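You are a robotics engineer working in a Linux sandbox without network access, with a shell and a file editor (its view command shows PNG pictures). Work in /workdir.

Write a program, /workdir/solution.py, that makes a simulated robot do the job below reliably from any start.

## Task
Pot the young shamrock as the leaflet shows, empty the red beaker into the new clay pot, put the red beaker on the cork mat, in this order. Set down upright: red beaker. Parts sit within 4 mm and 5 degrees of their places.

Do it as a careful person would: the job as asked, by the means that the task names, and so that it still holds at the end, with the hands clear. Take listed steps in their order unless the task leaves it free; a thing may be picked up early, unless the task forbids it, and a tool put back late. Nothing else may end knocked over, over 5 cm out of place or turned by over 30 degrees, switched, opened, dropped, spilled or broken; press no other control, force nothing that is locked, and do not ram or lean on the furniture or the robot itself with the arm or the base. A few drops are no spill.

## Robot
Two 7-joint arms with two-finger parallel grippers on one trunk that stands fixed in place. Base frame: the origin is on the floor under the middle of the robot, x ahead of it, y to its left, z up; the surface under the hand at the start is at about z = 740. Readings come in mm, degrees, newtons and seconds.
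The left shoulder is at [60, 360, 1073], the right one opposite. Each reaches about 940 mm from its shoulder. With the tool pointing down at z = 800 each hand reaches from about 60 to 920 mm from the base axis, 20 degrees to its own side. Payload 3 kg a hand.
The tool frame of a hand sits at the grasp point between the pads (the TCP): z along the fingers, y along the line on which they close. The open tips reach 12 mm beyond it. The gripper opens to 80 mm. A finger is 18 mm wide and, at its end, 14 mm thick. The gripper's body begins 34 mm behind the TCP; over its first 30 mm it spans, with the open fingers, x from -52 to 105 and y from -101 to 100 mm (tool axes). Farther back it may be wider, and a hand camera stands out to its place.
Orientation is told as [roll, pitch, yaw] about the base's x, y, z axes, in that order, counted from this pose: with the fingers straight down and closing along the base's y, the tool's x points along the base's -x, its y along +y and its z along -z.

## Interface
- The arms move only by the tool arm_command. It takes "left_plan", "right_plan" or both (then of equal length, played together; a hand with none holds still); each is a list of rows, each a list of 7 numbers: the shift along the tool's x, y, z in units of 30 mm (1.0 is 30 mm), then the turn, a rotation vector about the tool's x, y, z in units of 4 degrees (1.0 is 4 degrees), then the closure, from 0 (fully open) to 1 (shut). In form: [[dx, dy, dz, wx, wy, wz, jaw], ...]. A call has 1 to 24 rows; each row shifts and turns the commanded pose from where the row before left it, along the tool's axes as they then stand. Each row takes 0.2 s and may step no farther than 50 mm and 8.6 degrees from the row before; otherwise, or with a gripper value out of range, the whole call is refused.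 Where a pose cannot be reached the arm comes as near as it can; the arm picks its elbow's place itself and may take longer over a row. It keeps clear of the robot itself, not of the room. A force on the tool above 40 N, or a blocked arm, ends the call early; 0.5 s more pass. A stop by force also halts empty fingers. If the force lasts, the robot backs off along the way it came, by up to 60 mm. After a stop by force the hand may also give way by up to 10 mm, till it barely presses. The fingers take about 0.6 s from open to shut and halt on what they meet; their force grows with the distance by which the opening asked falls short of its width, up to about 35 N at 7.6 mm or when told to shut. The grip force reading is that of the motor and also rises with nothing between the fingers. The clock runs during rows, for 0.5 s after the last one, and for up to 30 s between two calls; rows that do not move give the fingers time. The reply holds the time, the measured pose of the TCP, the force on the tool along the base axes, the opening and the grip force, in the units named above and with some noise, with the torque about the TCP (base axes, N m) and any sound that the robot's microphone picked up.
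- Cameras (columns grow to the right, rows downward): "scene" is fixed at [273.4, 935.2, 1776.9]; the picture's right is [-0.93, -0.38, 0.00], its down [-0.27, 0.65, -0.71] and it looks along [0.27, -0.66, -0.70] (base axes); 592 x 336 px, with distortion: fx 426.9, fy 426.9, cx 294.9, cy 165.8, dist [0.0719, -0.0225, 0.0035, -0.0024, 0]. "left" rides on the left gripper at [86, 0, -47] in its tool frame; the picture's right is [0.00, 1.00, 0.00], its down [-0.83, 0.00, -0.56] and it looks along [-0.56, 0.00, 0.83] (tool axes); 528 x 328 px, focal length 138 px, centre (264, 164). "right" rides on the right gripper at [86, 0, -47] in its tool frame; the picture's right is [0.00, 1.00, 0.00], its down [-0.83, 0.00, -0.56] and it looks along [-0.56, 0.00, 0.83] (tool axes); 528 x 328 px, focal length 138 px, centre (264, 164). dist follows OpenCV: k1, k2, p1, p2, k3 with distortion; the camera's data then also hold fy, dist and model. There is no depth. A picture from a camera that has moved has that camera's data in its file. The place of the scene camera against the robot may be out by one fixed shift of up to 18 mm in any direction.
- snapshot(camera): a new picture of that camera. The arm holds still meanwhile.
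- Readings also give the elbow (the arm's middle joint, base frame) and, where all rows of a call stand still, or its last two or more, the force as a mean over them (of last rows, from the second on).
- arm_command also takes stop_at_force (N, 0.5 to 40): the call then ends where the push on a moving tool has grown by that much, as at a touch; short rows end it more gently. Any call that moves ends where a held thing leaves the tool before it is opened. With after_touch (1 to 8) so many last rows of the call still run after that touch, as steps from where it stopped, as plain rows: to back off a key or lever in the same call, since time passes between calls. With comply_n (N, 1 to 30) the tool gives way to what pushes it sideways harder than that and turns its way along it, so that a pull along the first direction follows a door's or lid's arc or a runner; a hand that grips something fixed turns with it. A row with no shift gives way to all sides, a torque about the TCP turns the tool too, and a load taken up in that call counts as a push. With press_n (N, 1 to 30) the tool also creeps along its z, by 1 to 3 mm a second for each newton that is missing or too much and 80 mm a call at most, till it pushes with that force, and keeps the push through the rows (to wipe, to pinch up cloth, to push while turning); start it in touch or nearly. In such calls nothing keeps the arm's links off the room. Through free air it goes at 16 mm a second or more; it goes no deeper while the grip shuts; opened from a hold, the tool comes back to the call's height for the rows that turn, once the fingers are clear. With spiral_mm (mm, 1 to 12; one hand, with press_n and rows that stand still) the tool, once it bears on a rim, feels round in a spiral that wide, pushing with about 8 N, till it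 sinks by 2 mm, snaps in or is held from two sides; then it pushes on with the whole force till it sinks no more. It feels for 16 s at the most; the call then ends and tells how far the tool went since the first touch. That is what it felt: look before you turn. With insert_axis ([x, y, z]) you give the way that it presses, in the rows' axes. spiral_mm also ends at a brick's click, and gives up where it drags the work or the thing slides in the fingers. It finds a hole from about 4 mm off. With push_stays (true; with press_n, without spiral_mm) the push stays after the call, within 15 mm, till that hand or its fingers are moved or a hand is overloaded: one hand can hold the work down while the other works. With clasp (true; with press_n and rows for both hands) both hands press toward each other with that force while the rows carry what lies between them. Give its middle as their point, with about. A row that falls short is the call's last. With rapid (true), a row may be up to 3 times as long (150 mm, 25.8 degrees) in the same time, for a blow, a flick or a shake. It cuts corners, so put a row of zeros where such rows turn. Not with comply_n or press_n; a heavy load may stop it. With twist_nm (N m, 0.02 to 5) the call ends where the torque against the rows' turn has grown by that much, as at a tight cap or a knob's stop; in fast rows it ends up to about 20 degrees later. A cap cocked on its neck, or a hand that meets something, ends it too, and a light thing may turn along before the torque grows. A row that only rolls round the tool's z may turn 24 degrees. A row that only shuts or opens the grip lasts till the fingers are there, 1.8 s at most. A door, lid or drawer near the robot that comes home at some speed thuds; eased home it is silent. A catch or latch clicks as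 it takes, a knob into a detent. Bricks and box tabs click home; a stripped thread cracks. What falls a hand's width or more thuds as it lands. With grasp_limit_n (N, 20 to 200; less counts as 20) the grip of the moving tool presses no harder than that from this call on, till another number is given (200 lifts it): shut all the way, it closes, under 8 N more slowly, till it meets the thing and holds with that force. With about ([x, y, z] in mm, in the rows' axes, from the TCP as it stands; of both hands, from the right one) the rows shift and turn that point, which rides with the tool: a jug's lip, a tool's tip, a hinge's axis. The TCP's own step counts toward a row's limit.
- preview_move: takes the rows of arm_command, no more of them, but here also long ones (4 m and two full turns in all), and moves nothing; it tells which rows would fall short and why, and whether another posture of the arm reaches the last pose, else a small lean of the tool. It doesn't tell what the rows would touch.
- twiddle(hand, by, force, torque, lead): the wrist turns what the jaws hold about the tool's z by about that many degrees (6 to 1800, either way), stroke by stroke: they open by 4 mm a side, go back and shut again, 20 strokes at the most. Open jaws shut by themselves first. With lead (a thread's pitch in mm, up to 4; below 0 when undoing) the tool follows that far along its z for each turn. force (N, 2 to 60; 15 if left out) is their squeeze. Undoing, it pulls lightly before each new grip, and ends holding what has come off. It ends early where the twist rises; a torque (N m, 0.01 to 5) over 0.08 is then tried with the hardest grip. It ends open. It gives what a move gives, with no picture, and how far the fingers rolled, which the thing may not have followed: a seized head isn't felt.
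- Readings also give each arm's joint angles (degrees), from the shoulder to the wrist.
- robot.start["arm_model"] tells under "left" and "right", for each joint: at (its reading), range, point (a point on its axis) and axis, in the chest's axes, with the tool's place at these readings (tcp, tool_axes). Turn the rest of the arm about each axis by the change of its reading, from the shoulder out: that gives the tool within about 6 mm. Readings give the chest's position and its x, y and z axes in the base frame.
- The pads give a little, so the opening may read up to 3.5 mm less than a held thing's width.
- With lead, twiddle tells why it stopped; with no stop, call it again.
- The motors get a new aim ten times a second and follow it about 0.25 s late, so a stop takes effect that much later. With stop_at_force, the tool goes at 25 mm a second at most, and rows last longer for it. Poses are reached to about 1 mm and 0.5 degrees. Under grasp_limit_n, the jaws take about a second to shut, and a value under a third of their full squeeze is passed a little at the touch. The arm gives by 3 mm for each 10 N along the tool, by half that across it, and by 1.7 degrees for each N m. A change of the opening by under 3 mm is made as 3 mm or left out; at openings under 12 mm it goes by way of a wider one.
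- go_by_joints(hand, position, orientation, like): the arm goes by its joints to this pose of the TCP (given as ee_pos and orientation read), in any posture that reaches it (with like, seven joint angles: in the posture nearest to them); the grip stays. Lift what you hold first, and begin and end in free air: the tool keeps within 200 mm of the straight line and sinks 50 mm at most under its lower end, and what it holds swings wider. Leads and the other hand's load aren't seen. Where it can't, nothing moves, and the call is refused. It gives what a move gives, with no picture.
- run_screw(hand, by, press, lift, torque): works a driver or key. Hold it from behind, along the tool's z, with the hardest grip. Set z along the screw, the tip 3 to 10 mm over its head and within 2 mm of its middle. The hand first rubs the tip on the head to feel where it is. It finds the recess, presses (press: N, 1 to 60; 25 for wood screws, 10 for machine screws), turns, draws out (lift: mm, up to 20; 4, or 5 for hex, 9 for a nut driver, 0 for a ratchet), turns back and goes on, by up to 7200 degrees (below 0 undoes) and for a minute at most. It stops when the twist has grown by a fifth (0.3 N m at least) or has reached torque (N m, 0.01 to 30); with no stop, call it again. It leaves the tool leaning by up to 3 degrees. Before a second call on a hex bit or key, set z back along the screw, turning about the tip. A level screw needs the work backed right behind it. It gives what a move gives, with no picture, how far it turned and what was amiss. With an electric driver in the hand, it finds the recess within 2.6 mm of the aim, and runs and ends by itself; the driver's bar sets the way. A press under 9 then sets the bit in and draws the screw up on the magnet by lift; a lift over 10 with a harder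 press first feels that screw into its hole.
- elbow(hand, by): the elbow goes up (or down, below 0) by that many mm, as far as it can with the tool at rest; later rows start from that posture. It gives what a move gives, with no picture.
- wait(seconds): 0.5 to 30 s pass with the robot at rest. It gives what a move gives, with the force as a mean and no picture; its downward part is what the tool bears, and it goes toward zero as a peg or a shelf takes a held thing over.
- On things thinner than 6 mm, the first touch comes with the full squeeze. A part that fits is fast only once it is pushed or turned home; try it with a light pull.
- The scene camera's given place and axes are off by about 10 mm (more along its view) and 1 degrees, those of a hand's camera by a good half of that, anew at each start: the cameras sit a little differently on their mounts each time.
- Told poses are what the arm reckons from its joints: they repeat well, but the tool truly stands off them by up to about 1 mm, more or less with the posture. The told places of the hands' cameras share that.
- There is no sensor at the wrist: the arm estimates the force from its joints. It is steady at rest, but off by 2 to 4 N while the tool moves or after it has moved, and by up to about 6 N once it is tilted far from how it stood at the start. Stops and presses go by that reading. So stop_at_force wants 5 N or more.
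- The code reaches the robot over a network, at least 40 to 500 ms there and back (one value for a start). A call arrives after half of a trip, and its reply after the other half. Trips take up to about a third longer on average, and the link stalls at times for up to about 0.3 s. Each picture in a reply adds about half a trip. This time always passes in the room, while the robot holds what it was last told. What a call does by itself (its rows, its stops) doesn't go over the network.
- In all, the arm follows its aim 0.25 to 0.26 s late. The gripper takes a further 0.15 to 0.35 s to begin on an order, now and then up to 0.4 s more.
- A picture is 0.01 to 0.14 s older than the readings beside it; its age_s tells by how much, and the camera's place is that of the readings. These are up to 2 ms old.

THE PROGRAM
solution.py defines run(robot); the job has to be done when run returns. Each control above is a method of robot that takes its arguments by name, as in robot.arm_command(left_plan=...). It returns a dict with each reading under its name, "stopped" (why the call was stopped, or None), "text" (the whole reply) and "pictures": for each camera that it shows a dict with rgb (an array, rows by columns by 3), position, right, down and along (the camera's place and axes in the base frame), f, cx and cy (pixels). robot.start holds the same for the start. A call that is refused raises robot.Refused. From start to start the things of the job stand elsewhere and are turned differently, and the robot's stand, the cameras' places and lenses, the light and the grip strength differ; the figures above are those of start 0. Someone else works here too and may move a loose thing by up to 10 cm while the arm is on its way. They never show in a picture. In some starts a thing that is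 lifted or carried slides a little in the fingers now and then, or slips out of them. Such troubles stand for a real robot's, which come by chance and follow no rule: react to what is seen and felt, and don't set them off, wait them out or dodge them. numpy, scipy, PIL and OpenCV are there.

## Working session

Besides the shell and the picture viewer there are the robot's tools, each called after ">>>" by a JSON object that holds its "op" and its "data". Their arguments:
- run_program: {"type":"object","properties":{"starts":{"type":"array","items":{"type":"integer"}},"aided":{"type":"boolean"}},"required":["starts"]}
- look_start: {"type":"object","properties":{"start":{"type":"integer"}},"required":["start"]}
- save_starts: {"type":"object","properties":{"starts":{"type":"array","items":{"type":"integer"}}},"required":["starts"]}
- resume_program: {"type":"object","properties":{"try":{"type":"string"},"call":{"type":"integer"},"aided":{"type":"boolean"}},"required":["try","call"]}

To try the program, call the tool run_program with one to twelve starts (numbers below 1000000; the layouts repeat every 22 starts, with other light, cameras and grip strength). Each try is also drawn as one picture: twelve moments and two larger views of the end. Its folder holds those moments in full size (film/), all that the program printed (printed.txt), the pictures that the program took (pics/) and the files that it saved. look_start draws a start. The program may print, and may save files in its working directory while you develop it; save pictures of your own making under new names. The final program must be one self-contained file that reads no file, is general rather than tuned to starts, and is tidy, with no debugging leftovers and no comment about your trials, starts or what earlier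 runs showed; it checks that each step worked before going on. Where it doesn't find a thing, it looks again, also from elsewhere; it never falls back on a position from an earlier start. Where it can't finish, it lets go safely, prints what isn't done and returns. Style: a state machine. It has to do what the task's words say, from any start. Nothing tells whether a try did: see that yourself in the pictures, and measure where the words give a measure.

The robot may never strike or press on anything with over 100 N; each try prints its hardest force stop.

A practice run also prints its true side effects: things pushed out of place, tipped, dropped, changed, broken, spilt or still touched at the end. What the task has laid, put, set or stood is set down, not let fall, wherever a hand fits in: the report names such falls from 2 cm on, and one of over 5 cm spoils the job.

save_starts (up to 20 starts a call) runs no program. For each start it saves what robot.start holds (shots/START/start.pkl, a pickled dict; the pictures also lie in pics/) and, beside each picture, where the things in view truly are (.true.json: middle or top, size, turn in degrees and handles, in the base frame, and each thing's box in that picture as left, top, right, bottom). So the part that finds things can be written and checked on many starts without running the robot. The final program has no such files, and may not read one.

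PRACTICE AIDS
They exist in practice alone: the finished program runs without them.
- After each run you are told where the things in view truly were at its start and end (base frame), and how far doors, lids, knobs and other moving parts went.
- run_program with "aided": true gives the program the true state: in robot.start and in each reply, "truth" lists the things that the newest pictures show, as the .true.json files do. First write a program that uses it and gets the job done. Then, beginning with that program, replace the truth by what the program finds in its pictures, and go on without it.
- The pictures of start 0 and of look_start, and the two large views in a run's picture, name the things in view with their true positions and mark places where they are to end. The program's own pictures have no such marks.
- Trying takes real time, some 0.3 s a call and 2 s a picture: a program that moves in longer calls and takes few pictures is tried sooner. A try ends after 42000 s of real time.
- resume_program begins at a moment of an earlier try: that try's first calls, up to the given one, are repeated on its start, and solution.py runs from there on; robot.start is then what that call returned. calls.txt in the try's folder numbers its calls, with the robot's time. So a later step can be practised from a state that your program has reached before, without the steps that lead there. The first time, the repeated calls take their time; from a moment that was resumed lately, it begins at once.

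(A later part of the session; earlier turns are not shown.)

```bash
cd /workdir; cat src/00_head.py src/10_shapes.py src/20_arm.py
```

```text
"""Pot the young shamrock as the leaflet shows, pour the soil in, and put the beaker on the cork mat.

The job is a state machine (class Job). It rests on a model of the things on the table (World), on the hand
cameras that keep this model up to date (Eyes), on a planner that picks grips and paths in it (Planner), and on
the two arms (Arm). Lengths are in mm and angles in degrees, joint angles in radians. A pose is a 4 x 4 matrix in
the base frame; the pose of a thing is that of the middle of its foot.
"""
from collections import Counter, namedtuple
from itertools import product

import cv2
import numpy as np
from scipy.ndimage import map_coordinates, maximum_filter1d
from scipy.spatial.transform import Rotation

# ---------------------------------------------------------------------------------------------------- geometry

TABLE = 740.0
UP = np.array([0.0, 0.0, 1.0])
POINTING_DOWN = np.diag([-1.0, 1.0, -1.0])


def heading(azimuth):
    """The level unit vector at this azimuth."""
    return np.array([np.cos(np.radians(azimuth)), np.sin(np.radians(azimuth)), 0.0])


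def bearing(vector):
    """The azimuth of a vector."""
    return np.degrees(np.arctan2(vector[1], vector[0]))


def wrapped(angle):
    return (angle + 180.0) % 360.0 - 180.0


def frame(position=(0.0, 0.0, 0.0), axes=np.eye(3)):
    pose = np.eye(4)
    pose[:3, :3], pose[:3, 3] = axes, position
    return pose


def turning(vector):
    """The rotation matrix of a rotation vector."""
    return Rotation.from_rotvec(np.radians(vector)).as_matrix()


def upright(x=0.0, y=0.0, z=0.0, yaw=0.0):
    return frame((x, y, z), turning(UP * yaw))


def shifted(pose, offset):
    return frame(offset) @ pose


def backed(pose, distance):
    """A tool pose, drawn back along the fingers."""
    return pose @ frame((0.0, 0.0, -distance))


def inverse(pose):
    return np.linalg.inv(pose)


def place_of(pose):
    return pose[..., :3, 3]


def yaw_of(pose):
    return bearing(pose[:3, 0])


def tilt_of(pose):
    return np.degrees(np.arccos(np.clip(pose[2, 2], -1.0, 1.0)))


def apply(pose, points):
    """Points given in a frame, or in each of a stack of frames, as seen from outside."""
    return points @ np.swapaxes(pose[..., :3, :3], -1, -2) + pose[..., None, :3, 3]


def turn_between(first, second):
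    """The rotation vector that leads from one pose to another, in the axes of the first."""
    return np.degrees(Rotation.from_matrix(first[:3, :3].T @ second[:3, :3]).as_rotvec())


def apart(first, second):
    """The distance and the angle between two poses."""
    return np.linalg.norm(place_of(first) - place_of(second)), np.linalg.norm(turn_between(first, second))


def blend(first, second, share):
    return frame(place_of(first) + share * (place_of(second) - place_of(first)),
                 first[:3, :3] @ turning(share * turn_between(first, second)))


def leaning(azimuth, lean, camera_up=False):
    """Tool axes with the fingers leaning from straight down toward an azimuth; the jaws close level."""
    ahead, angle = heading(azimuth), np.radians(lean)
    along = np.sin(angle) * ahead - np.cos(angle) * UP
    camera = (np.cos(angle) * ahead + np.sin(angle) * UP) * (1 if camera_up else -1)
    return np.column_stack([camera, np.cross(along, camera), along])


def unit(vectors):
    return vectors / np.maximum(np.linalg.norm(vectors, axis=-1, keepdims=True), 1e-9)


# ------------------------------------------------------------------------------------------------------ things

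def ring(radius, z, count=64):
    angles = np.linspace(0, 2 * np.pi, count, endpoint=False)
    return np.column_stack([radius * np.cos(angles), radius * np.sin(angles), np.full(count, float(z))])


def corners(box):
    """The corners of a box that is given by its spans along x, y and z."""
    return np.array(list(product(*box)), float)


def lattice(box, spacing):
    """Points all over the faces of a box."""
    points = np.array(list(product(*(np.linspace(a, b, int(np.ceil(abs(b - a) / spacing)) + 1) for a, b in box))))
    return points[np.isclose(points[:, :, None], np.array(box)).any(axis=(1, 2))]


class Turned:
    """A round solid, given by its half section (radius, z); each hull lists the circles of a convex part of it."""
    SCALE, SIZE, FLOOR = 2, 400, 200

    def __init__(self, section, *hulls):
        section = np.array(section, float)
        solid = np.zeros((self.SIZE * self.SCALE,) * 2, np.uint8)
        cv2.fillPoly(solid, [np.rint((section + (0, self.FLOOR)) * self.SCALE).astype(np.int32)], 1)
        outside, inside = (cv2.distanceTransform(m, cv2.DIST_L2, cv2.DIST_MASK_PRECISE) for m in (1 - solid, solid))
        self.field = (outside - inside) / self.SCALE
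        self.hulls = [np.vstack([ring(*circle) for circle in hull]) for hull in hulls or [section]]
        self.skin = np.vstack([ring(r, z, int(r / 2) + 1) for r, z in section])
        self.radius, self.height = section.max(axis=0)

    def distance(self, points):
        cells = np.stack([points[..., 2] + self.FLOOR, np.hypot(points[..., 0], points[..., 1])]) * self.SCALE
        rows, columns = np.clip(np.rint(cells).astype(int), 0, len(self.field) - 1)
        return self.field[rows, columns]


class Boxes:
    """A solid made of boxes, which may all lean by one angle about x."""

    def __init__(self, *boxes, lean=0.0):
        self.boxes, self.axes = np.array(boxes, float), turning((lean, 0.0, 0.0))
        self.hulls = [lattice(box, 14) @ self.axes.T for box in boxes]
        self.skin = np.vstack(self.hulls)
        self.radius, self.height = np.hypot(*self.skin.T[:2]).max(), self.skin[:, 2].max()

    def distance(self, points):
        beyond = np.abs((points @ self.axes)[..., None, :] - self.boxes.mean(axis=2)) - np.ptp(self.boxes, axis=2) / 2
        return (np.linalg.norm(np.maximum(beyond, 0), axis=-1) + np.minimum(beyond.max(axis=-1), 0)).min(axis=-1)


class Stand(Boxes):
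    """A box with a round recess."""

    def distance(self, points):
        recess = np.maximum(np.linalg.norm((points - RECESS)[..., :2], axis=-1) - 67.5, 6 - points[..., 2])
        return np.maximum(super().distance(points), -recess)


SHAPES = {
    "stand": Stand(((-87.7, 87.7), (-103.7, 103.7), (0, 20.2))),
    "saucer": Turned([(0, 0), (64.2, 0), (71.55, 26.2), (65.8, 26.2), (54.7, 4.5), (0, 4.5)]),
    "pot": Turned([(0, 0), (47, 0), (56, 34), (66, 68.6), (69, 68.6), (70.7, 85.4), (64.5, 85.4), (42.2, 7), (0, 7)],
                  [(47, 0), (66, 68.6)], [(69, 68.6), (70.7, 85.4)]),
    "drainage disc": Turned([(0, 0), (27.7, 0), (27.7, 11), (0, 11)]),
    "coir disc": Turned([(0, 0), (27.7, 0), (27.7, 12), (0, 12)]),
    "shamrock": Turned([(0, 0), (22, 0), (27.5, 46), (48, 62), (48, 80), (42, 90), (29, 110), (16, 121), (0, 128)],
                       [(22.4, 0), (24.1, 5), (26.3, 18), (27.2, 32), (27.2, 40), (24.7, 46)]),
    "label": Boxes(((-27.7, 27.7), (-2, 2), (14, 43.4)), ((-7, 7), (-2, 2), (0, 14))),
    "block": Boxes(((-34, 34), (-25, 25), (0, 21))),
    "beaker": Turned([(0, 0), (25.8, 0), (26.7, 35), (27.6, 70), (28.5, 105), (29.4, 139.7), (27, 139.7), (23, 4), (0, 4)]),
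    "mat": Boxes(((-54.8, 54.8), (-54.8, 54.8), (0, 5))),
    "leaflet": Boxes(((-210, 210), (0, 4), (0, 297)), lean=-27.0),
}

SLOT = np.array([0.0, -87.5, 21.0])
RECESS = np.array([0.0, 16.0, 0.0])
SEATS = {name: frame(RECESS + UP * height) for name, height in
         {"saucer": 6.0, "pot": 11.5, "drainage disc": 19.0, "coir disc": 31.0, "shamrock": 44.0}.items()}
SEATS["label"] = frame(SLOT - UP * 14)

# The gripper in its tool frame: housing, connector, camera and the camera's stalk.
PALM = [((-20, 20), (-100, 100), (-60, -34)), ((-28, 28), (-102, 102), (-155, -60)),
        ((-52, -28), (-16, 16), (-80, -44)), ((72, 114), (-16, 16), (-82, -50)), ((28, 72), (-5, 5), (-98, -72))]
PALM_POINTS = np.vstack([lattice(box, 11 if box[2][1] > -55 else 22) for box in PALM])
LENS, GAZE = np.array([86.0, 0.0, -47.0]), np.array([-0.5633, 0.0, 0.8262])


def fingers(opening):
    """The boxes of both fingers in the tool frame."""
    sections = ((9, 14, (0, 12)), (10, 17, (-8, 0)), (10.5, 22, (-17, -8)), (10.5, 25, (-34, -17)))
    return [((-width, width), sorted((side * opening / 2, side * (opening / 2 + thickness))), span)
            for side in (1, -1) for width, thickness, span in sections]


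def gripper_points(opening):
    return np.vstack([PALM_POINTS] + [lattice(box, 9) for box in fingers(opening)])


class World(dict):
    """The poses of the things, by name."""

    def without(self, *names):
        return World({name: pose for name, pose in self.items() if name not in names})

    def moved(self, name, pose):
        return World({**self, name: pose})

    def distance(self, points, limit=60.0, table=True):
        """How far the points are from the nearest thing or the table, up to a limit."""
        flat = points.reshape(-1, 3)
        nearest = np.minimum(flat[:, 2] - TABLE, limit) if table else np.full(len(flat), limit)
        for name, pose in self.items():
            shape = SHAPES[name]
            offset, span = flat - place_of(pose), shape.radius + limit + shape.height * np.hypot(*pose[:2, 2])
            near = (offset[:, 0] ** 2 + offset[:, 1] ** 2 < span ** 2) & (offset[:, 2] < shape.height + span)
            nearest[near] = np.minimum(nearest[near], shape.distance(offset[near] @ pose[:3, :3]))
        return nearest.reshape(points.shape[:-1])

    def clearance(self, poses, points, limit=25.0, table=True):
        """For each pose, the gap that is left round the points that ride with it."""
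        return np.concatenate([self.distance(apply(poses[k:k + 200], points), limit, table).min(axis=1)
                               for k in range(0, len(poses), 200)])

    def settled(self, name, pose):
        """Where a thing comes to stand if it sinks straight down from a pose."""
        heights = np.append(np.arange(pose[2, 3] + 3, TABLE, -0.5), TABLE)
        sunk = np.array([upright(*place_of(pose)[:2], z, yaw_of(pose)) for z in heights])
        foot = SHAPES[name].skin[SHAPES[name].skin[:, 2] < 1] / 2
        blocked = self.without(name).clearance(sunk, foot, table=False) < 0
        return sunk[np.append(blocked[1:], True).argmax()]


# -------------------------------------------------------------------------------------------------------- arms

# How far the wrist lies behind the TCP, and how far it gets from the shoulder.
HAND, REACH = 207.0, 810.0

# Balls that fill the forearm: their offsets from the wrist, sideways and toward the elbow, and their radii.
FOREARM = ((-8, 0, 55), (35, 0, 56), (72, 0, 57), (85, 60, 46), (80, 120, 44), (50, 180, 55), (0, 220, 62), (0, 300, 65))


class Chain:
    """The kinematics of one arm, for many postures at once."""

    def __init__(self, model, chest, chest_axes):
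        axes, origin = np.array(chest_axes, float).T, np.array(chest, float)
        self.at = np.radians(model["at"])
        self.low, self.high = np.radians(model["range"]).T
        self.points = np.array(model["point"]) @ axes.T + origin
        self.axes = unit(np.array(model["axis"]) @ axes.T)
        self.tool = frame(axes @ model["tcp"] + origin, axes @ np.array(model["tool_axes"]).T)
        self.cross = np.array([np.cross(np.eye(3), axis) for axis in self.axes])
        self.shoulder = self.points[0]

    def forward(self, joints):
        """The tool's poses, and a point on each joint's axis with its direction."""
        count = len(joints)
        turned, moved = np.tile(np.eye(3), (count, 1, 1)), np.zeros((count, 3))
        points, axes = np.empty((count, 7, 3)), np.empty((count, 7, 3))
        for j, cross in enumerate(self.cross):
            points[:, j], axes[:, j] = turned @ self.points[j] + moved, turned @ self.axes[j]
            angle = (joints[:, j] - self.at[j])[:, None, None]
            turned = turned @ (np.eye(3) + np.sin(angle) * cross + (1 - np.cos(angle)) * (cross @ cross))
            moved = points[:, j] - turned @ self.points[j]
        poses = np.tile(np.eye(4), (count, 1, 1))
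        poses[:, :3, :3], poses[:, :3, 3] = turned, moved
        return poses @ self.tool, points, axes

    def converge(self, joints, goals, rounds):
        """Postures near the given ones that reach the goals with the elbow up, and whether they do."""
        joints = joints.copy()
        for left in range(rounds, -1, -1):
            poses, points, axes = self.forward(joints)
            twist = Rotation.from_matrix(goals[..., :3, :3] @ np.swapaxes(poses[:, :3, :3], 1, 2)).as_rotvec()
            error = np.hstack([(place_of(goals) - place_of(poses)) / 300, twist])
            size = np.linalg.norm(error, axis=1)
            if not left:
                return joints, size < 0.004
            error *= np.minimum(1.0, 0.4 / np.maximum(size, 1e-9))[:, None]
            effect = np.concatenate([np.cross(axes, place_of(poses)[:, None] - points) / 300, axes], axis=2)
            drift = np.zeros_like(joints)
            drift[:, 2] = -0.2 * joints[:, 2] * (left > 2)
            error -= np.einsum("nj,njk->nk", drift, effect)
            normal = np.swapaxes(effect, 1, 2) @ effect + 1e-3 * np.eye(6)
            joints += drift + (effect @ np.linalg.solve(normal, error[..., None]))[..., 0]
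            joints[:, :6] = np.clip(joints[:, :6], self.low[:6], self.high[:6])

    def strain(self, joints, caution):
        """How awkward postures are; infinite next to a joint's stop, a stretched elbow or a straight wrist."""
        room = np.degrees(np.minimum(joints - self.low, self.high - joints))
        room[:, 3] = np.minimum(room[:, 3], np.degrees(joints[:, 3]) - 32)
        room[:, 5] = np.minimum(room[:, 5], np.degrees(joints[:, 5]) - 8)
        return np.where(room.min(axis=1) > 7 * caution, ((14 / np.maximum(room, 1.0)) ** 2).sum(axis=1), np.inf)

    def solve(self, goals, caution=1.0):
        """The easiest posture for each goal, and its strain."""
        wrists = np.radians([0.0, 100.0, -100.0])
        goals = np.repeat(goals, len(wrists), axis=0)
        reach = place_of(backed(goals, HAND)) - self.shoulder
        seeds = np.tile(np.radians([0.0, 20.0, 0.0, 95.0, 0.0, 85.0, 0.0]), (len(goals), 1))
        seeds[:, 0] = np.arctan2(reach[:, 1], reach[:, 0]) * self.axes[0, 2]
        seeds[:, 4] = np.resize(wrists, len(goals))
        poses, _, axes = self.forward(seeds)
        roll = np.swapaxes(poses[:, :3, :3], 1, 2) @ goals[:, :3, :3]
        sense = np.sum(axes[:, 6] * poses[:, :3, 2], axis=1)
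        seeds[:, 6] = sense * np.arctan2(roll[:, 1, 0] - roll[:, 0, 1], roll[:, 0, 0] + roll[:, 1, 1])
        joints, reached = self.converge(seeds, goals, 24)
        joints[:, 6] = (joints[:, 6] - self.low[6]) % (2 * np.pi) + self.low[6]
        strain = np.where(reached, self.strain(joints, caution), np.inf).reshape(-1, len(wrists))
        best = strain.argmin(axis=1)
        each = np.arange(len(best))
        return joints.reshape(-1, len(wrists), 7)[each, best], strain[each, best]

    def clearance(self, joints, world):
        """The gap that wrist and forearm leave in each posture; the forearm joins the wrist from one side."""
        poses, points, axes = self.forward(joints)
        elbow, wrist, aside = points[:, 3], points[:, 5], axes[:, 5]
        back = axes[:, 4] * np.sign(np.sum(axes[:, 4] * (elbow - wrist), axis=1, keepdims=True))
        balls = [(place_of(backed(poses, depth)), radius) for depth, radius in ((150, 48), (HAND, 56), (245, 50))]
        balls += [(wrist + out * aside + up * back, radius) for out, up, radius in FOREARM]
        centres, radii = zip(*balls, (elbow, 65))
        return (world.distance(np.stack(centres, axis=1), 90.0) - radii).min(axis=1)

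    def trace(self, joints, poses, caution):
        """The postures on a way through these poses, and the worst strain on it."""
        postures, joints = [], joints[None]
        for pose in poses:
            joints, reached = self.converge(joints, pose, 7)
            if not reached[0]:
                return None, np.inf
            postures.append(joints[0])
        postures = np.array(postures)
        return postures, self.strain(postures, caution).max()


class Arm:
    """One arm with its gripper. Both arms share one dict that holds the newest readings."""

    def __init__(self, robot, side, readings):
        self.robot, self.side, self.readings = robot, side, readings
        self.chain = Chain(readings["arm_model"][side], readings["chest position"], readings["chest axes"])
        self.outward = np.sign(self.chain.shoulder[1])
        self.closure, self.slipped = 0.0, False

    def read(self, name):
        return self.readings[self.side + "_" + name]

    @property
    def pose(self):
        axes = Rotation.from_euler("xyz", self.read("orientation"), degrees=True).as_matrix() @ POINTING_DOWN
        return frame(self.read("ee_pos"), axes)

    @property
    def joints(self):
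        return np.radians(self.read("joint angles"))

    @property
    def opening(self):
        return self.read("opening")

    @property
    def caution(self):
        """The share of its margins that a plan keeps: with a thing already in hand, a tighter way will do."""
        return 0.3 if self.closure == 1 else 1.0

    def command(self, rows, **options):
        self.readings.update(self.robot.arm_command(**{self.side + "_plan": rows}, **options))
        self.slipped |= "left the tool" in str(self.readings["stopped"])

    def follow(self, poses, step=30.0, turn=6.0, linger=1e-3, shake=0.0, **options):
        """Move through the poses, easing in and out. True if the tool got there.

        A row goes at most a step and a turn, and each leg lingers for at least so many rows. The tool may shake to
        and fro along its x on the way.
        """
        track = [self.pose] + list(poses)
        efforts = [max(*np.divide(apart(a, b), (step, turn)), linger) for a, b in zip(track, track[1:])]
        marks = np.concatenate([[0.0], np.cumsum(efforts)])
        calls = int(np.ceil(marks[-1] / 22))
        count = int(np.ceil(marks[-1] / calls + 1.6))
        pace = np.minimum(1.0, np.minimum(np.arange(1, count + 1), np.arange(count, 0, -1)) / 2.5)
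        for call in range(calls):
            rows, last = [], self.pose
            for row, mark in enumerate((call + np.cumsum(pace) / pace.sum()) * marks[-1] / calls, 1):
                leg = min(np.searchsorted(marks, mark), len(efforts)) - 1
                pose = blend(track[leg], track[leg + 1], (mark - marks[leg]) / efforts[leg])
                pose = pose @ frame((shake * (-1) ** row * (row < count), 0.0, 0.0))
                shift = last[:3, :3].T @ (place_of(pose) - place_of(last))
                rows.append([*(shift / 30).tolist(), *(turn_between(last, pose) / 4).tolist(), self.closure])
                last = pose
            self.command(rows, **options)
            distance, angle = apart(self.pose, last)
            if self.readings["stopped"] or distance > 5 or angle > 3:
                return False
        return True

    def swing(self, pose, joints):
        """Go by the joints to a pose, in the posture nearest to the given one. True if the tool got there."""
        angles = Rotation.from_matrix(pose[:3, :3] @ POINTING_DOWN).as_euler("xyz", degrees=True)
        try:
            self.readings.update(self.robot.go_by_joints(hand=self.side, position=place_of(pose).tolist(),
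                                                         orientation=angles.tolist(),
                                                         like=np.degrees(joints).tolist()))
        except self.robot.Refused:
            return False
        distance, angle = apart(self.pose, pose)
        return distance < 8 and angle < 4

    def set_jaws(self, opening, **options):
        self.closure = float(np.clip(1 - opening / 80, 0.0, 1.0))
        self.command([[0.0] * 6 + [self.closure]], **options)
        self.slipped = False
```

```bash
cd /workdir; cat src/40_planner.py
```

```text
# ------------------------------------------------------------------------------------------------------- grips

# A way to take a thing: the tool's pose in the thing's frame, and how much it is disliked.
Grip = namedtuple("Grip", "tool cost")

# How a thing is handled: its grips, the jaws' opening before the grip, on the thing and by stages after it, the
# squeeze, how far above its seat it may be let go where the hand fits no deeper, and its play in the tool's axes.
Handling = namedtuple("Handling", "grips gap widths release squeeze drop play")

# The hand does not reach the pot's floor. A disc that falls flat may skid far aside, so it is let go tipped.
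TIPPED = 9.0

# How far things move along their x while they are let go: away from a hand at the rim, or toward a low edge.
DRIFTS = {"saucer": -0.7, "pot": -0.5, "coir disc": 1.2}


def wall_grips(point, azimuth, lean, depth, sways=(0,)):
    """One finger on each side of a wall that faces an azimuth; the fingers lean inward and may sway along it."""
    return [Grip(backed(frame(point, leaning(azimuth + 180, lean) @ turning(UP * side) @ turning((0, sway, 0))),
                        abs(sway) / 7 - depth), abs(sway) / 20) for side in (90, -90) for sway in sways]


def disc_grips(height):
    """The more the hand leans in the pot, the farther the disc has to fall; the last leans only serve to fetch it."""
    return [Grip(backed(frame(UP * (height - 4 + max(0, lean - 12) / 7), leaning(0, TIPPED + lean, camera_up)), 10),
                 abs(lean) / 5) for lean in (0, 7, -7, 14, -14, 19, 25, 31) for camera_up in (False, True)]


def tuft_grip(azimuth, radius, aside, height, skew, lean, cost):
    """A pinch on one tuft of leaves: the root ball is too soft to be gripped."""
    place = radius * heading(azimuth) + aside * heading(azimuth + 90) + UP * height
    return Grip(frame(place, leaning(azimuth + 180 + skew, lean)), cost)


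HANDLING = {
    "stand": Handling([grip for azimuth in (0, 90, 180)
                       for grip in wall_grips(RECESS + 77.7 * heading(azimuth) + UP * 21, azimuth, 0, 0, (0, 20, -20))],
                      50, (17, 24), (44,), 200, 0, (6, 1, 4, 3, 6, 2)),
    "saucer": Handling(wall_grips((68.7, 0, 26.4), 0, 27, 2), 22, (2.5, 9), (18,), 200, 20, (6, 0.7, 4, 5, 8, 2)),
    "pot": Handling(wall_grips((67.5, 0, 86), 0, 7, 5), 34, (4.5, 12), (24,), 200, 0, (6, 1, 4, 8, 8, 2)),
    "drainage disc": Handling(disc_grips(12), 78, (51, 58), (57, 62), 20, 36, (3, 1, 3, 0, 0, 0)),
    "coir disc": Handling(disc_grips(13), 78, (51, 58), (57, 62), 20, 24, (3, 1, 3, 0, 0, 0)),
    "shamrock": Handling([tuft_grip(17, 13, -1.5, 104, -11, 22, 0), tuft_grip(17, 13, -1.5, 104, -11, 29, 0.3),
                          tuft_grip(165, 12, 2, 110, -4, 23, 2), tuft_grip(165, 12, 2, 110, -4, 29, 2.3),
                          tuft_grip(235, 13.5, 0, 105, -13, 13, 6), tuft_grip(306, 14, -6, 107, -13, 15, 10),
                          tuft_grip(306, 14, -6, 107, -13, 24, 12), tuft_grip(91, 8, 0, 109, -18, 15, 16)],
                         80, (28, 41), (44, 80), 20, 0, (4, 4, 1, 3, 3, 0)),
    "label": Handling([Grip(frame(UP * height, leaning(90, lean)), cost)
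                       for lean, height, cost in ((20, 38, 0), (28, 38, 1), (35, 38, 2), (13, 42, 1.5), (7, 47, 3))],
                      72, (52, 58), (68,), 200, 0, (3, 0.5, 3, 0.5, 6, 1)),
    "beaker": Handling([Grip(backed(frame(UP * 58, leaning(0, 86, True)), 2), 0)],
                       80, (49, 58), (80, 62, 80), 200, 0, (6, 0.5, 2, 1, 8, 1)),
}
DISCS = ("drainage disc", "coir disc")
ROUND = ("saucer", "pot", *DISCS, "beaker")

# The pour: at each tilt of the beaker, how far its lip is from the pot's axis and above the pot's foot, and where it
# is in its sweep along the rim. Soil heaps up steeply, so the lip goes to and fro while most of it flows.
POUR = np.array([(0, 104, 250, 1), (30, 94, 226, 1), (60, 76, 168, 1), (80, 64, 122, 1), (100, 62, 93, 1),
                 (115, 62, 97, 1), (117.5, 63, 98, 0), (120, 63.5, 100, 1), (122.5, 64, 102, 0), (125, 65, 105, 1),
                 (127.5, 66, 108, 0), (140, 73, 124, 0)])
LEAD_IN = (0, 0.5, 1, 1.5, 2, 3)
STAGES = np.column_stack([np.interp([*LEAD_IN, *4 + np.arange(43) / 6], range(len(POUR)), column) for column in POUR.T])
LIP = np.array([29.0, 0.0, 140.0])

# The ways to pour: where the lip ends, seen from the shamrock, on which side the hand is, and how wide the sweep is.
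# Under a narrow sweep the soil heaps up to the rim, and the last crumbs glance off leaves that reach far out.
POURS = list(product(range(0, 360, 10), (90, -90, 60, -60), (100, 85, 70, 50, 25)))
POUR_COSTS = np.array([(FOLIAGE[end // 10] - min(FOLIAGE)) / 8 + ((100 - sweep) / 19) ** 2 for end, _, sweep in POURS])


def spins(pose, step=15):
    return np.array([pose @ upright(yaw=yaw) for yaw in range(0, 360, step)])


def aspects(name, pose):
    """The poses that a thing may be said to have: a round one has many."""
    return spins(pose, 6 if name in DISCS else 15) if name in ROUND else pose[None]


def placings(name, pose):
    """The goals of setting a thing down. A goal is a sequence of the thing's poses."""
    return (spins(pose) if name in ROUND + ("shamrock",) else pose[None])[:, None]


def seatings(name, pose):
    """The goals of bringing a thing to its seat."""
    tip = frame((-DRIFTS.get(name, 0.0), 0, 0), turning((0, TIPPED * (name in DISCS), 0)))
    return placings(name, pose) @ tip


def pourings(world):
    """The goals of pouring."""
    def stage(side, sweep, tilt, radius, height, share):
        # The beaker is skewed so that the hand stays off the leaves, and rolled so that the hand need not go so far.
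        sense = np.sign(side)
        lip = upright(yaw=sense * sweep * share) @ upright(-radius, 0, height, -13 * sense)
        roll = side + (85 * sense - side) * share * sweep / 100
        return lip @ frame(axes=turning((0, tilt, 0))) @ upright(*-LIP, roll)

    swings = {kind: np.array([stage(*kind, *row) for row in STAGES]) for kind in {pour[1:] for pour in POURS}}
    return np.array([upright(*place_of(world["pot"]), yaw_of(world["shamrock"]) + end + 180) @ swings[side, sweep]
                     for end, side, sweep in POURS])


# ---------------------------------------------------------------------------------------------------- planning

STANDOFF = 45.0

Transfer = namedtuple("Transfer", "cost arm name start grip joints goals")
Delivery = namedtuple("Delivery", "path goal")


def densified(poses, step=25.0, turn=10.0):
    dense = [poses[0]]
    for first, second in zip(poses, poses[1:]):
        count = int(max(np.divide(apart(first, second), (step, turn)))) + 1
        dense += [blend(first, second, share / count) for share in range(1, count + 1)]
    return np.array(dense)


def aloft(tool):
    """A tool pose, raised until the hand passes over everything on the table."""
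    return shifted(tool, UP * max(0.0, TABLE + 350 - 100 * tool[2, 2] ** 2 - tool[2, 3]))


def assess(arm, tools, riders, world, margin):
    """The cost of each sequence of tool poses, infinite if it is out of reach or too tight, and its first posture."""
    count, length = tools.shape[:2]
    costs, joints, gaps = np.full(count, np.inf), np.zeros((count, 7)), np.zeros(count)
    near = np.linalg.norm(place_of(backed(tools, HAND)) - arm.chain.shoulder, axis=-1).max(axis=1) < REACH
    gaps[near] = [world.clearance(sequence, riders).min() for sequence in tools[near]]
    free = gaps >= margin * arm.caution
    if free.any():
        postures, strain = arm.chain.solve(tools[free].reshape(-1, 4, 4), arm.caution)
        strain[arm.chain.clearance(postures, world) < 6 * arm.caution] = np.inf
        costs[free] = strain.reshape(-1, length).max(axis=1) + 20 / (gaps[free] + 5)
        joints[free] = postures[::length]
    return costs, joints


def passable(arm, joints, tools, world):
    """The last posture on a way through tool poses; None if the arm cannot follow it or would touch something."""
    postures, strain = arm.chain.trace(joints, densified(tools), arm.caution)
    free = np.isfinite(strain) and arm.chain.clearance(postures, world).min() > 5 * arm.caution - 1
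    return postures[-1] if free else None


def assess_picks(arm, name, starts, grip, world):
    tools = starts @ grip
    before = backed(tools, STANDOFF)
    keys = np.stack([tools, before, shifted(before, UP * 60), np.array([aloft(tool) for tool in before])], axis=1)
    return assess(arm, keys, gripper_points(HANDLING[name].gap), world.without(name), 2.0)


def assess_goals(arm, name, goals, grip, world):
    """The cost and first posture of each goal, and the goals raised to where the hand fits."""
    handling, world = HANDLING[name], world.without(name)
    riders = gripper_points(handling.release[-1])
    if goals.shape[1] > 1:
        riders = np.vstack([gripper_points(handling.widths[1]), apply(inverse(grip), SHAPES[name].skin)])
        costs, joints = assess(arm, goals[:, ::3] @ grip, riders, world, 2.0)
        for k in np.flatnonzero(np.isfinite(costs)):
            costs[k] += np.inf if passable(arm, joints[k], goals[k] @ grip, world) is None else 0.0
        return costs + POUR_COSTS, joints, goals
    goals, tight = goals.copy(), np.ones(len(goals), bool)
    for _ in range(handling.drop // 2):
        tight[tight] = world.clearance(goals[tight, 0] @ grip, riders, 3.0) < 1.5
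        if not tight.any():
            break
        goals[tight, 0, 2, 3] += 2
    tools = goals[:, 0] @ grip
    return (*assess(arm, np.stack([tools, backed(tools, STANDOFF)], axis=1), riders, world, 1.5), goals)


def carry_path(name, start, end, turn, grip, world):
    """Poses of a thing from start to end, turning it about the vertical and passing low over what is in the way."""
    count = int(max(np.linalg.norm(place_of(end - start)[:2]) / 25, abs(turn) / 10)) + 2
    track = np.array([frame(place_of(start) + share * place_of(end - start) * (1, 1, 0),
                            turning(UP * turn * (share - 1)) @ end[:3, :3]) for share in np.linspace(0, 1, count)])
    riders = np.vstack([SHAPES[name].skin, apply(grip, gripper_points(HANDLING[name].widths[1]))])
    track[:, 2, 3] = min(start[2, 3], end[2, 3])
    track[[0, -1], 2, 3] = start[2, 3], end[2, 3]
    tight = np.ones(count, bool)
    while tight.any():
        tight[tight] = world.clearance(track[tight], riders) < 22
        track[tight, 2, 3] += 8
    heights = maximum_filter1d(track[:, 2, 3], 5)
    track[:, 2, 3] = np.minimum(np.maximum.accumulate(heights), np.maximum.accumulate(heights[::-1])[::-1])
    return track


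def deliver(arm, joints, name, start, goal, grip, world):
    """The way on which an arm takes a held thing from its pose to just above a goal; None if there is none."""
    world = world.without(name)
    turn = wrapped(yaw_of(goal[0]) - yaw_of(start))
    for turn in [turn, turn - 360 * np.sign(turn)][:1 + (abs(turn) > 90)]:
        path = carry_path(name, start, goal[0], turn, grip, world)
        if passable(arm, joints, np.concatenate([[start], path, goal]) @ grip, world) is not None:
            return Delivery(path, goal)
    return None


def posture_change(first, second):
    return np.abs(first - second) @ (0.3, 0.3, 1.0, 0.3, 1.5, 0.5, 0.5)


def plan_delivery(arm, name, start, goals, world):
    """The best way to one of the goals for the thing that an arm holds."""
    grip = inverse(start) @ arm.pose
    costs, joints, goals = assess_goals(arm, name, goals, grip, world)
    costs += posture_change(joints, arm.joints) + np.linalg.norm(place_of(goals[:, 0] - start), axis=1) / 100
    ways = (deliver(arm, arm.joints, name, start, goals[k], grip, world)
            for k in np.argsort(costs)[:12] if np.isfinite(costs[k]))
    return next(filter(None, ways), None)


def plan_transfer(arms, name, goals, world):
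    """The best arm and grip to take a thing to one of the goals; None if there is none."""
    starts, options = aspects(name, world[name]), []
    for arm, grip in product(arms, HANDLING[name].grips):
        pick_costs, picks = assess_picks(arm, name, starts, grip.tool, world)
        if np.isfinite(pick_costs).any():
            goal_costs, places, raised_goals = assess_goals(arm, name, goals, grip.tool, world)
            costs = grip.cost + pick_costs[:, None] + goal_costs + posture_change(picks[:, None], places)
            options += [(Transfer(costs[i, j], arm, name, starts[i], grip.tool, picks[i], goals), raised_goals[j])
                        for i, j in zip(*np.nonzero(np.isfinite(costs)))]
    for transfer, goal in sorted(options, key=lambda option: option[0].cost)[:25]:
        arm, tool = transfer.arm, transfer.start @ transfer.grip
        before = backed(tool, STANDOFF)
        if (passable(arm, transfer.joints, [tool, before, aloft(before)], world.without(name)) is not None
                and deliver(arm, transfer.joints, name, transfer.start, goal, transfer.grip, world)):
            return transfer
    return None


def free_spots(name, world, ground):
    """Places on the known ground where a thing can be put aside, and the room round it there."""
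    spots = raised(grid_of(TABLE_REGION, 20.0), TABLE).reshape(-1, 3)
    spots = spots[[cv2.pointPolygonTest(ground, tuple(spot[:2]), True) > 0.7 * SHAPES[name].radius for spot in spots]]
    room = np.min([world.without(name).distance(spots + UP * z, 180.0, table=False) for z in (3, 80)], axis=0)
    room -= SHAPES[name].radius
    return spots[room > 14], room[room > 14]


def spread_spots(arms, name, world, ground, central):
    """A few free spots, well apart: the roomy and near ones first, and if asked those that both arms reach."""
    spots, room = free_spots(name, world, ground)
    reaches = [np.linalg.norm((spots - arm.chain.shoulder)[:, :2], axis=1) for arm in arms]
    reach = np.max(reaches, axis=0) if central else np.min(reaches, axis=0) + 30
    costs = np.maximum(reach, 730) / 30 + 100 / room + np.linalg.norm(spots - place_of(world[name]), axis=1) / 300
    for _ in range(8):
        if np.isfinite(costs).any():
            spot = spots[costs.argmin()]
            costs[np.linalg.norm(spots - spot, axis=1) < 55] = np.inf
            yield spot


def pickable(arms, name, world):
    return any(np.isfinite(assess_picks(arm, name, aspects(name, world[name]), grip.tool, world)[0]).any()
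               for arm, grip in product(arms, HANDLING[name].grips))


def plan_detour(arms, name, goals, world, ground, other, limit):
    """Put the thing itself, or another one that is in its way, aside, so that the transfer costs less than a limit."""
    if not pickable(arms, other, world):
        return None
    for spot in spread_spots(arms, other, world, ground, other == name):
        options = []
        for yaw in range(0, 360, 60) if other == name == "shamrock" else [0]:
            aside = upright(*spot, yaw)
            second = plan_transfer(arms, name, goals, world.moved(other, aside))
            if second and second.cost < limit:
                any_turn = other in ROUND or other != name
                options.append((second.cost, placings(other, aside) if any_turn else aside[None, None]))
        for _, asides in sorted(options, key=lambda option: option[0]):
            first = plan_transfer(arms, other, asides, world)
            if first:
                return first
    return None


def plan_clearing(arms, name, goals, world, ground, loose):
    """Where no single detour helps, put the loose thing that is nearest to the thing or its goal farther away."""
    def nearness(place):
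        return min(np.linalg.norm((place - place_of(pose))[:2]) for pose in (world[name], goals[0, -1]))

    for other in sorted(set(loose) - {name}, key=lambda other: nearness(place_of(world[other]))):
        for spot in spread_spots(arms, other, world, ground, False):
            if nearness(spot) > max(220.0, nearness(place_of(world[other])) + 50):
                transfer = plan_transfer(arms, other, placings(other, frame(spot)), world)
                if transfer:
                    return transfer
    return None


def plan_step(arms, name, goals, world, ground, loose):
    """The next transfer toward taking a thing to a goal; it may put a loose thing, or this one, aside first."""
    direct = plan_transfer(arms, name, goals, world)
    if direct and direct.cost < 15:
        return direct
    limit = direct.cost - 6 if direct else np.inf
    for other in loose:
        freed = other != name and plan_transfer(arms, name, goals, world.without(other))
        detour = freed and freed.cost < limit and plan_detour(arms, name, goals, world, ground, other, limit)
        if detour:
            return detour
    relay = name in loose and plan_detour(arms, name, goals, world, ground, name, limit)
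    return relay or direct or plan_clearing(arms, name, goals, world, ground, loose)


def assembled(world, stand):
    return World({**world, "stand": stand, **{name: stand @ seat for name, seat in SEATS.items()}})


def workable(arms, world, stand):
    """Whether the discs and the label can be put in, and the soil poured, with the stand in this pose."""
    def within_reach(name, goals, world):
        return any(np.isfinite(assess_goals(arm, name, goals, grip.tool, world)[0]).any()
                   for grip, arm in product(HANDLING[name].grips, arms))

    done = assembled(world, stand).without("beaker")
    if not within_reach("coir disc", seatings("coir disc", done["coir disc"]), done.without("shamrock", "label")):
        return False
    label = plan_transfer(arms, "label", done["label"][None, None], done.moved("label", world["label"]))
    return label and label.cost < 15 and within_reach("beaker", pourings(done), done)


def plan_stand(arms, world, ground):
    """The smallest move of the stand that makes it workable; None if there is none."""
    moves = [(distance / 42 + abs(turn) / 26 + 3 * (distance > 42 or abs(turn) > 26), distance * heading(azimuth), turn)
             for distance in (0, 21, 42, 70, 100, 140) for azimuth in range(0, 360 if distance else 1, 30)
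             for turn in (0, 13, -13, 26, -26, 50, -50, 90, -90, 135, -135, 180)]
    skin = SHAPES["stand"].skin
    for _, shift, turn in sorted(moves, key=lambda move: move[0]):
        stand = shifted(world["stand"], shift) @ upright(yaw=turn)
        if (min(cv2.pointPolygonTest(ground, tuple(p[:2]), True) for p in apply(stand, skin[::7])) > -15
                and world.without("stand").clearance(stand[None], skin, table=False)[0] > 10
                and workable(arms, world, stand)):
            transfer = plan_transfer(arms, "stand", stand[None, None], world)
            if transfer:
                return transfer
    return None


def plan_view(arm, eye, target, world):
    """The easiest tool pose that has the camera at the eye with the target well in view, and its posture."""
    axes = [leaning(azimuth, lean) for azimuth in range(0, 360, 20) for lean in (-28, -14, 0, 14)]
    tools = np.array([frame(eye - a @ LENS, a) for a in axes if (a @ GAZE) @ unit(target - eye) > 0.925])
    costs, joints = assess(arm, tools[:, None], gripper_points(80), world, 12.0)
    best = np.argmin(costs + posture_change(joints, arm.joints))
    return (tools[best], joints[best]) if np.isfinite(costs[best]) else None


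def plan_peek(arm, name, start, target, side, world):
    """The way to a pose from which the camera of a loaded hand sees the target past one side of the load."""
    grip = inverse(start) @ arm.pose
    goals = []
    for axes in (spins(start) @ grip)[:, :3, :3]:
        eye = target - 380 * unit(axes @ (GAZE + (0, 0.9 * side, 0)) - 0.3 * UP)
        goals.append([frame(eye - axes @ LENS, axes) @ inverse(grip)])
    return plan_delivery(arm, name, start, np.array(goals), world)
```

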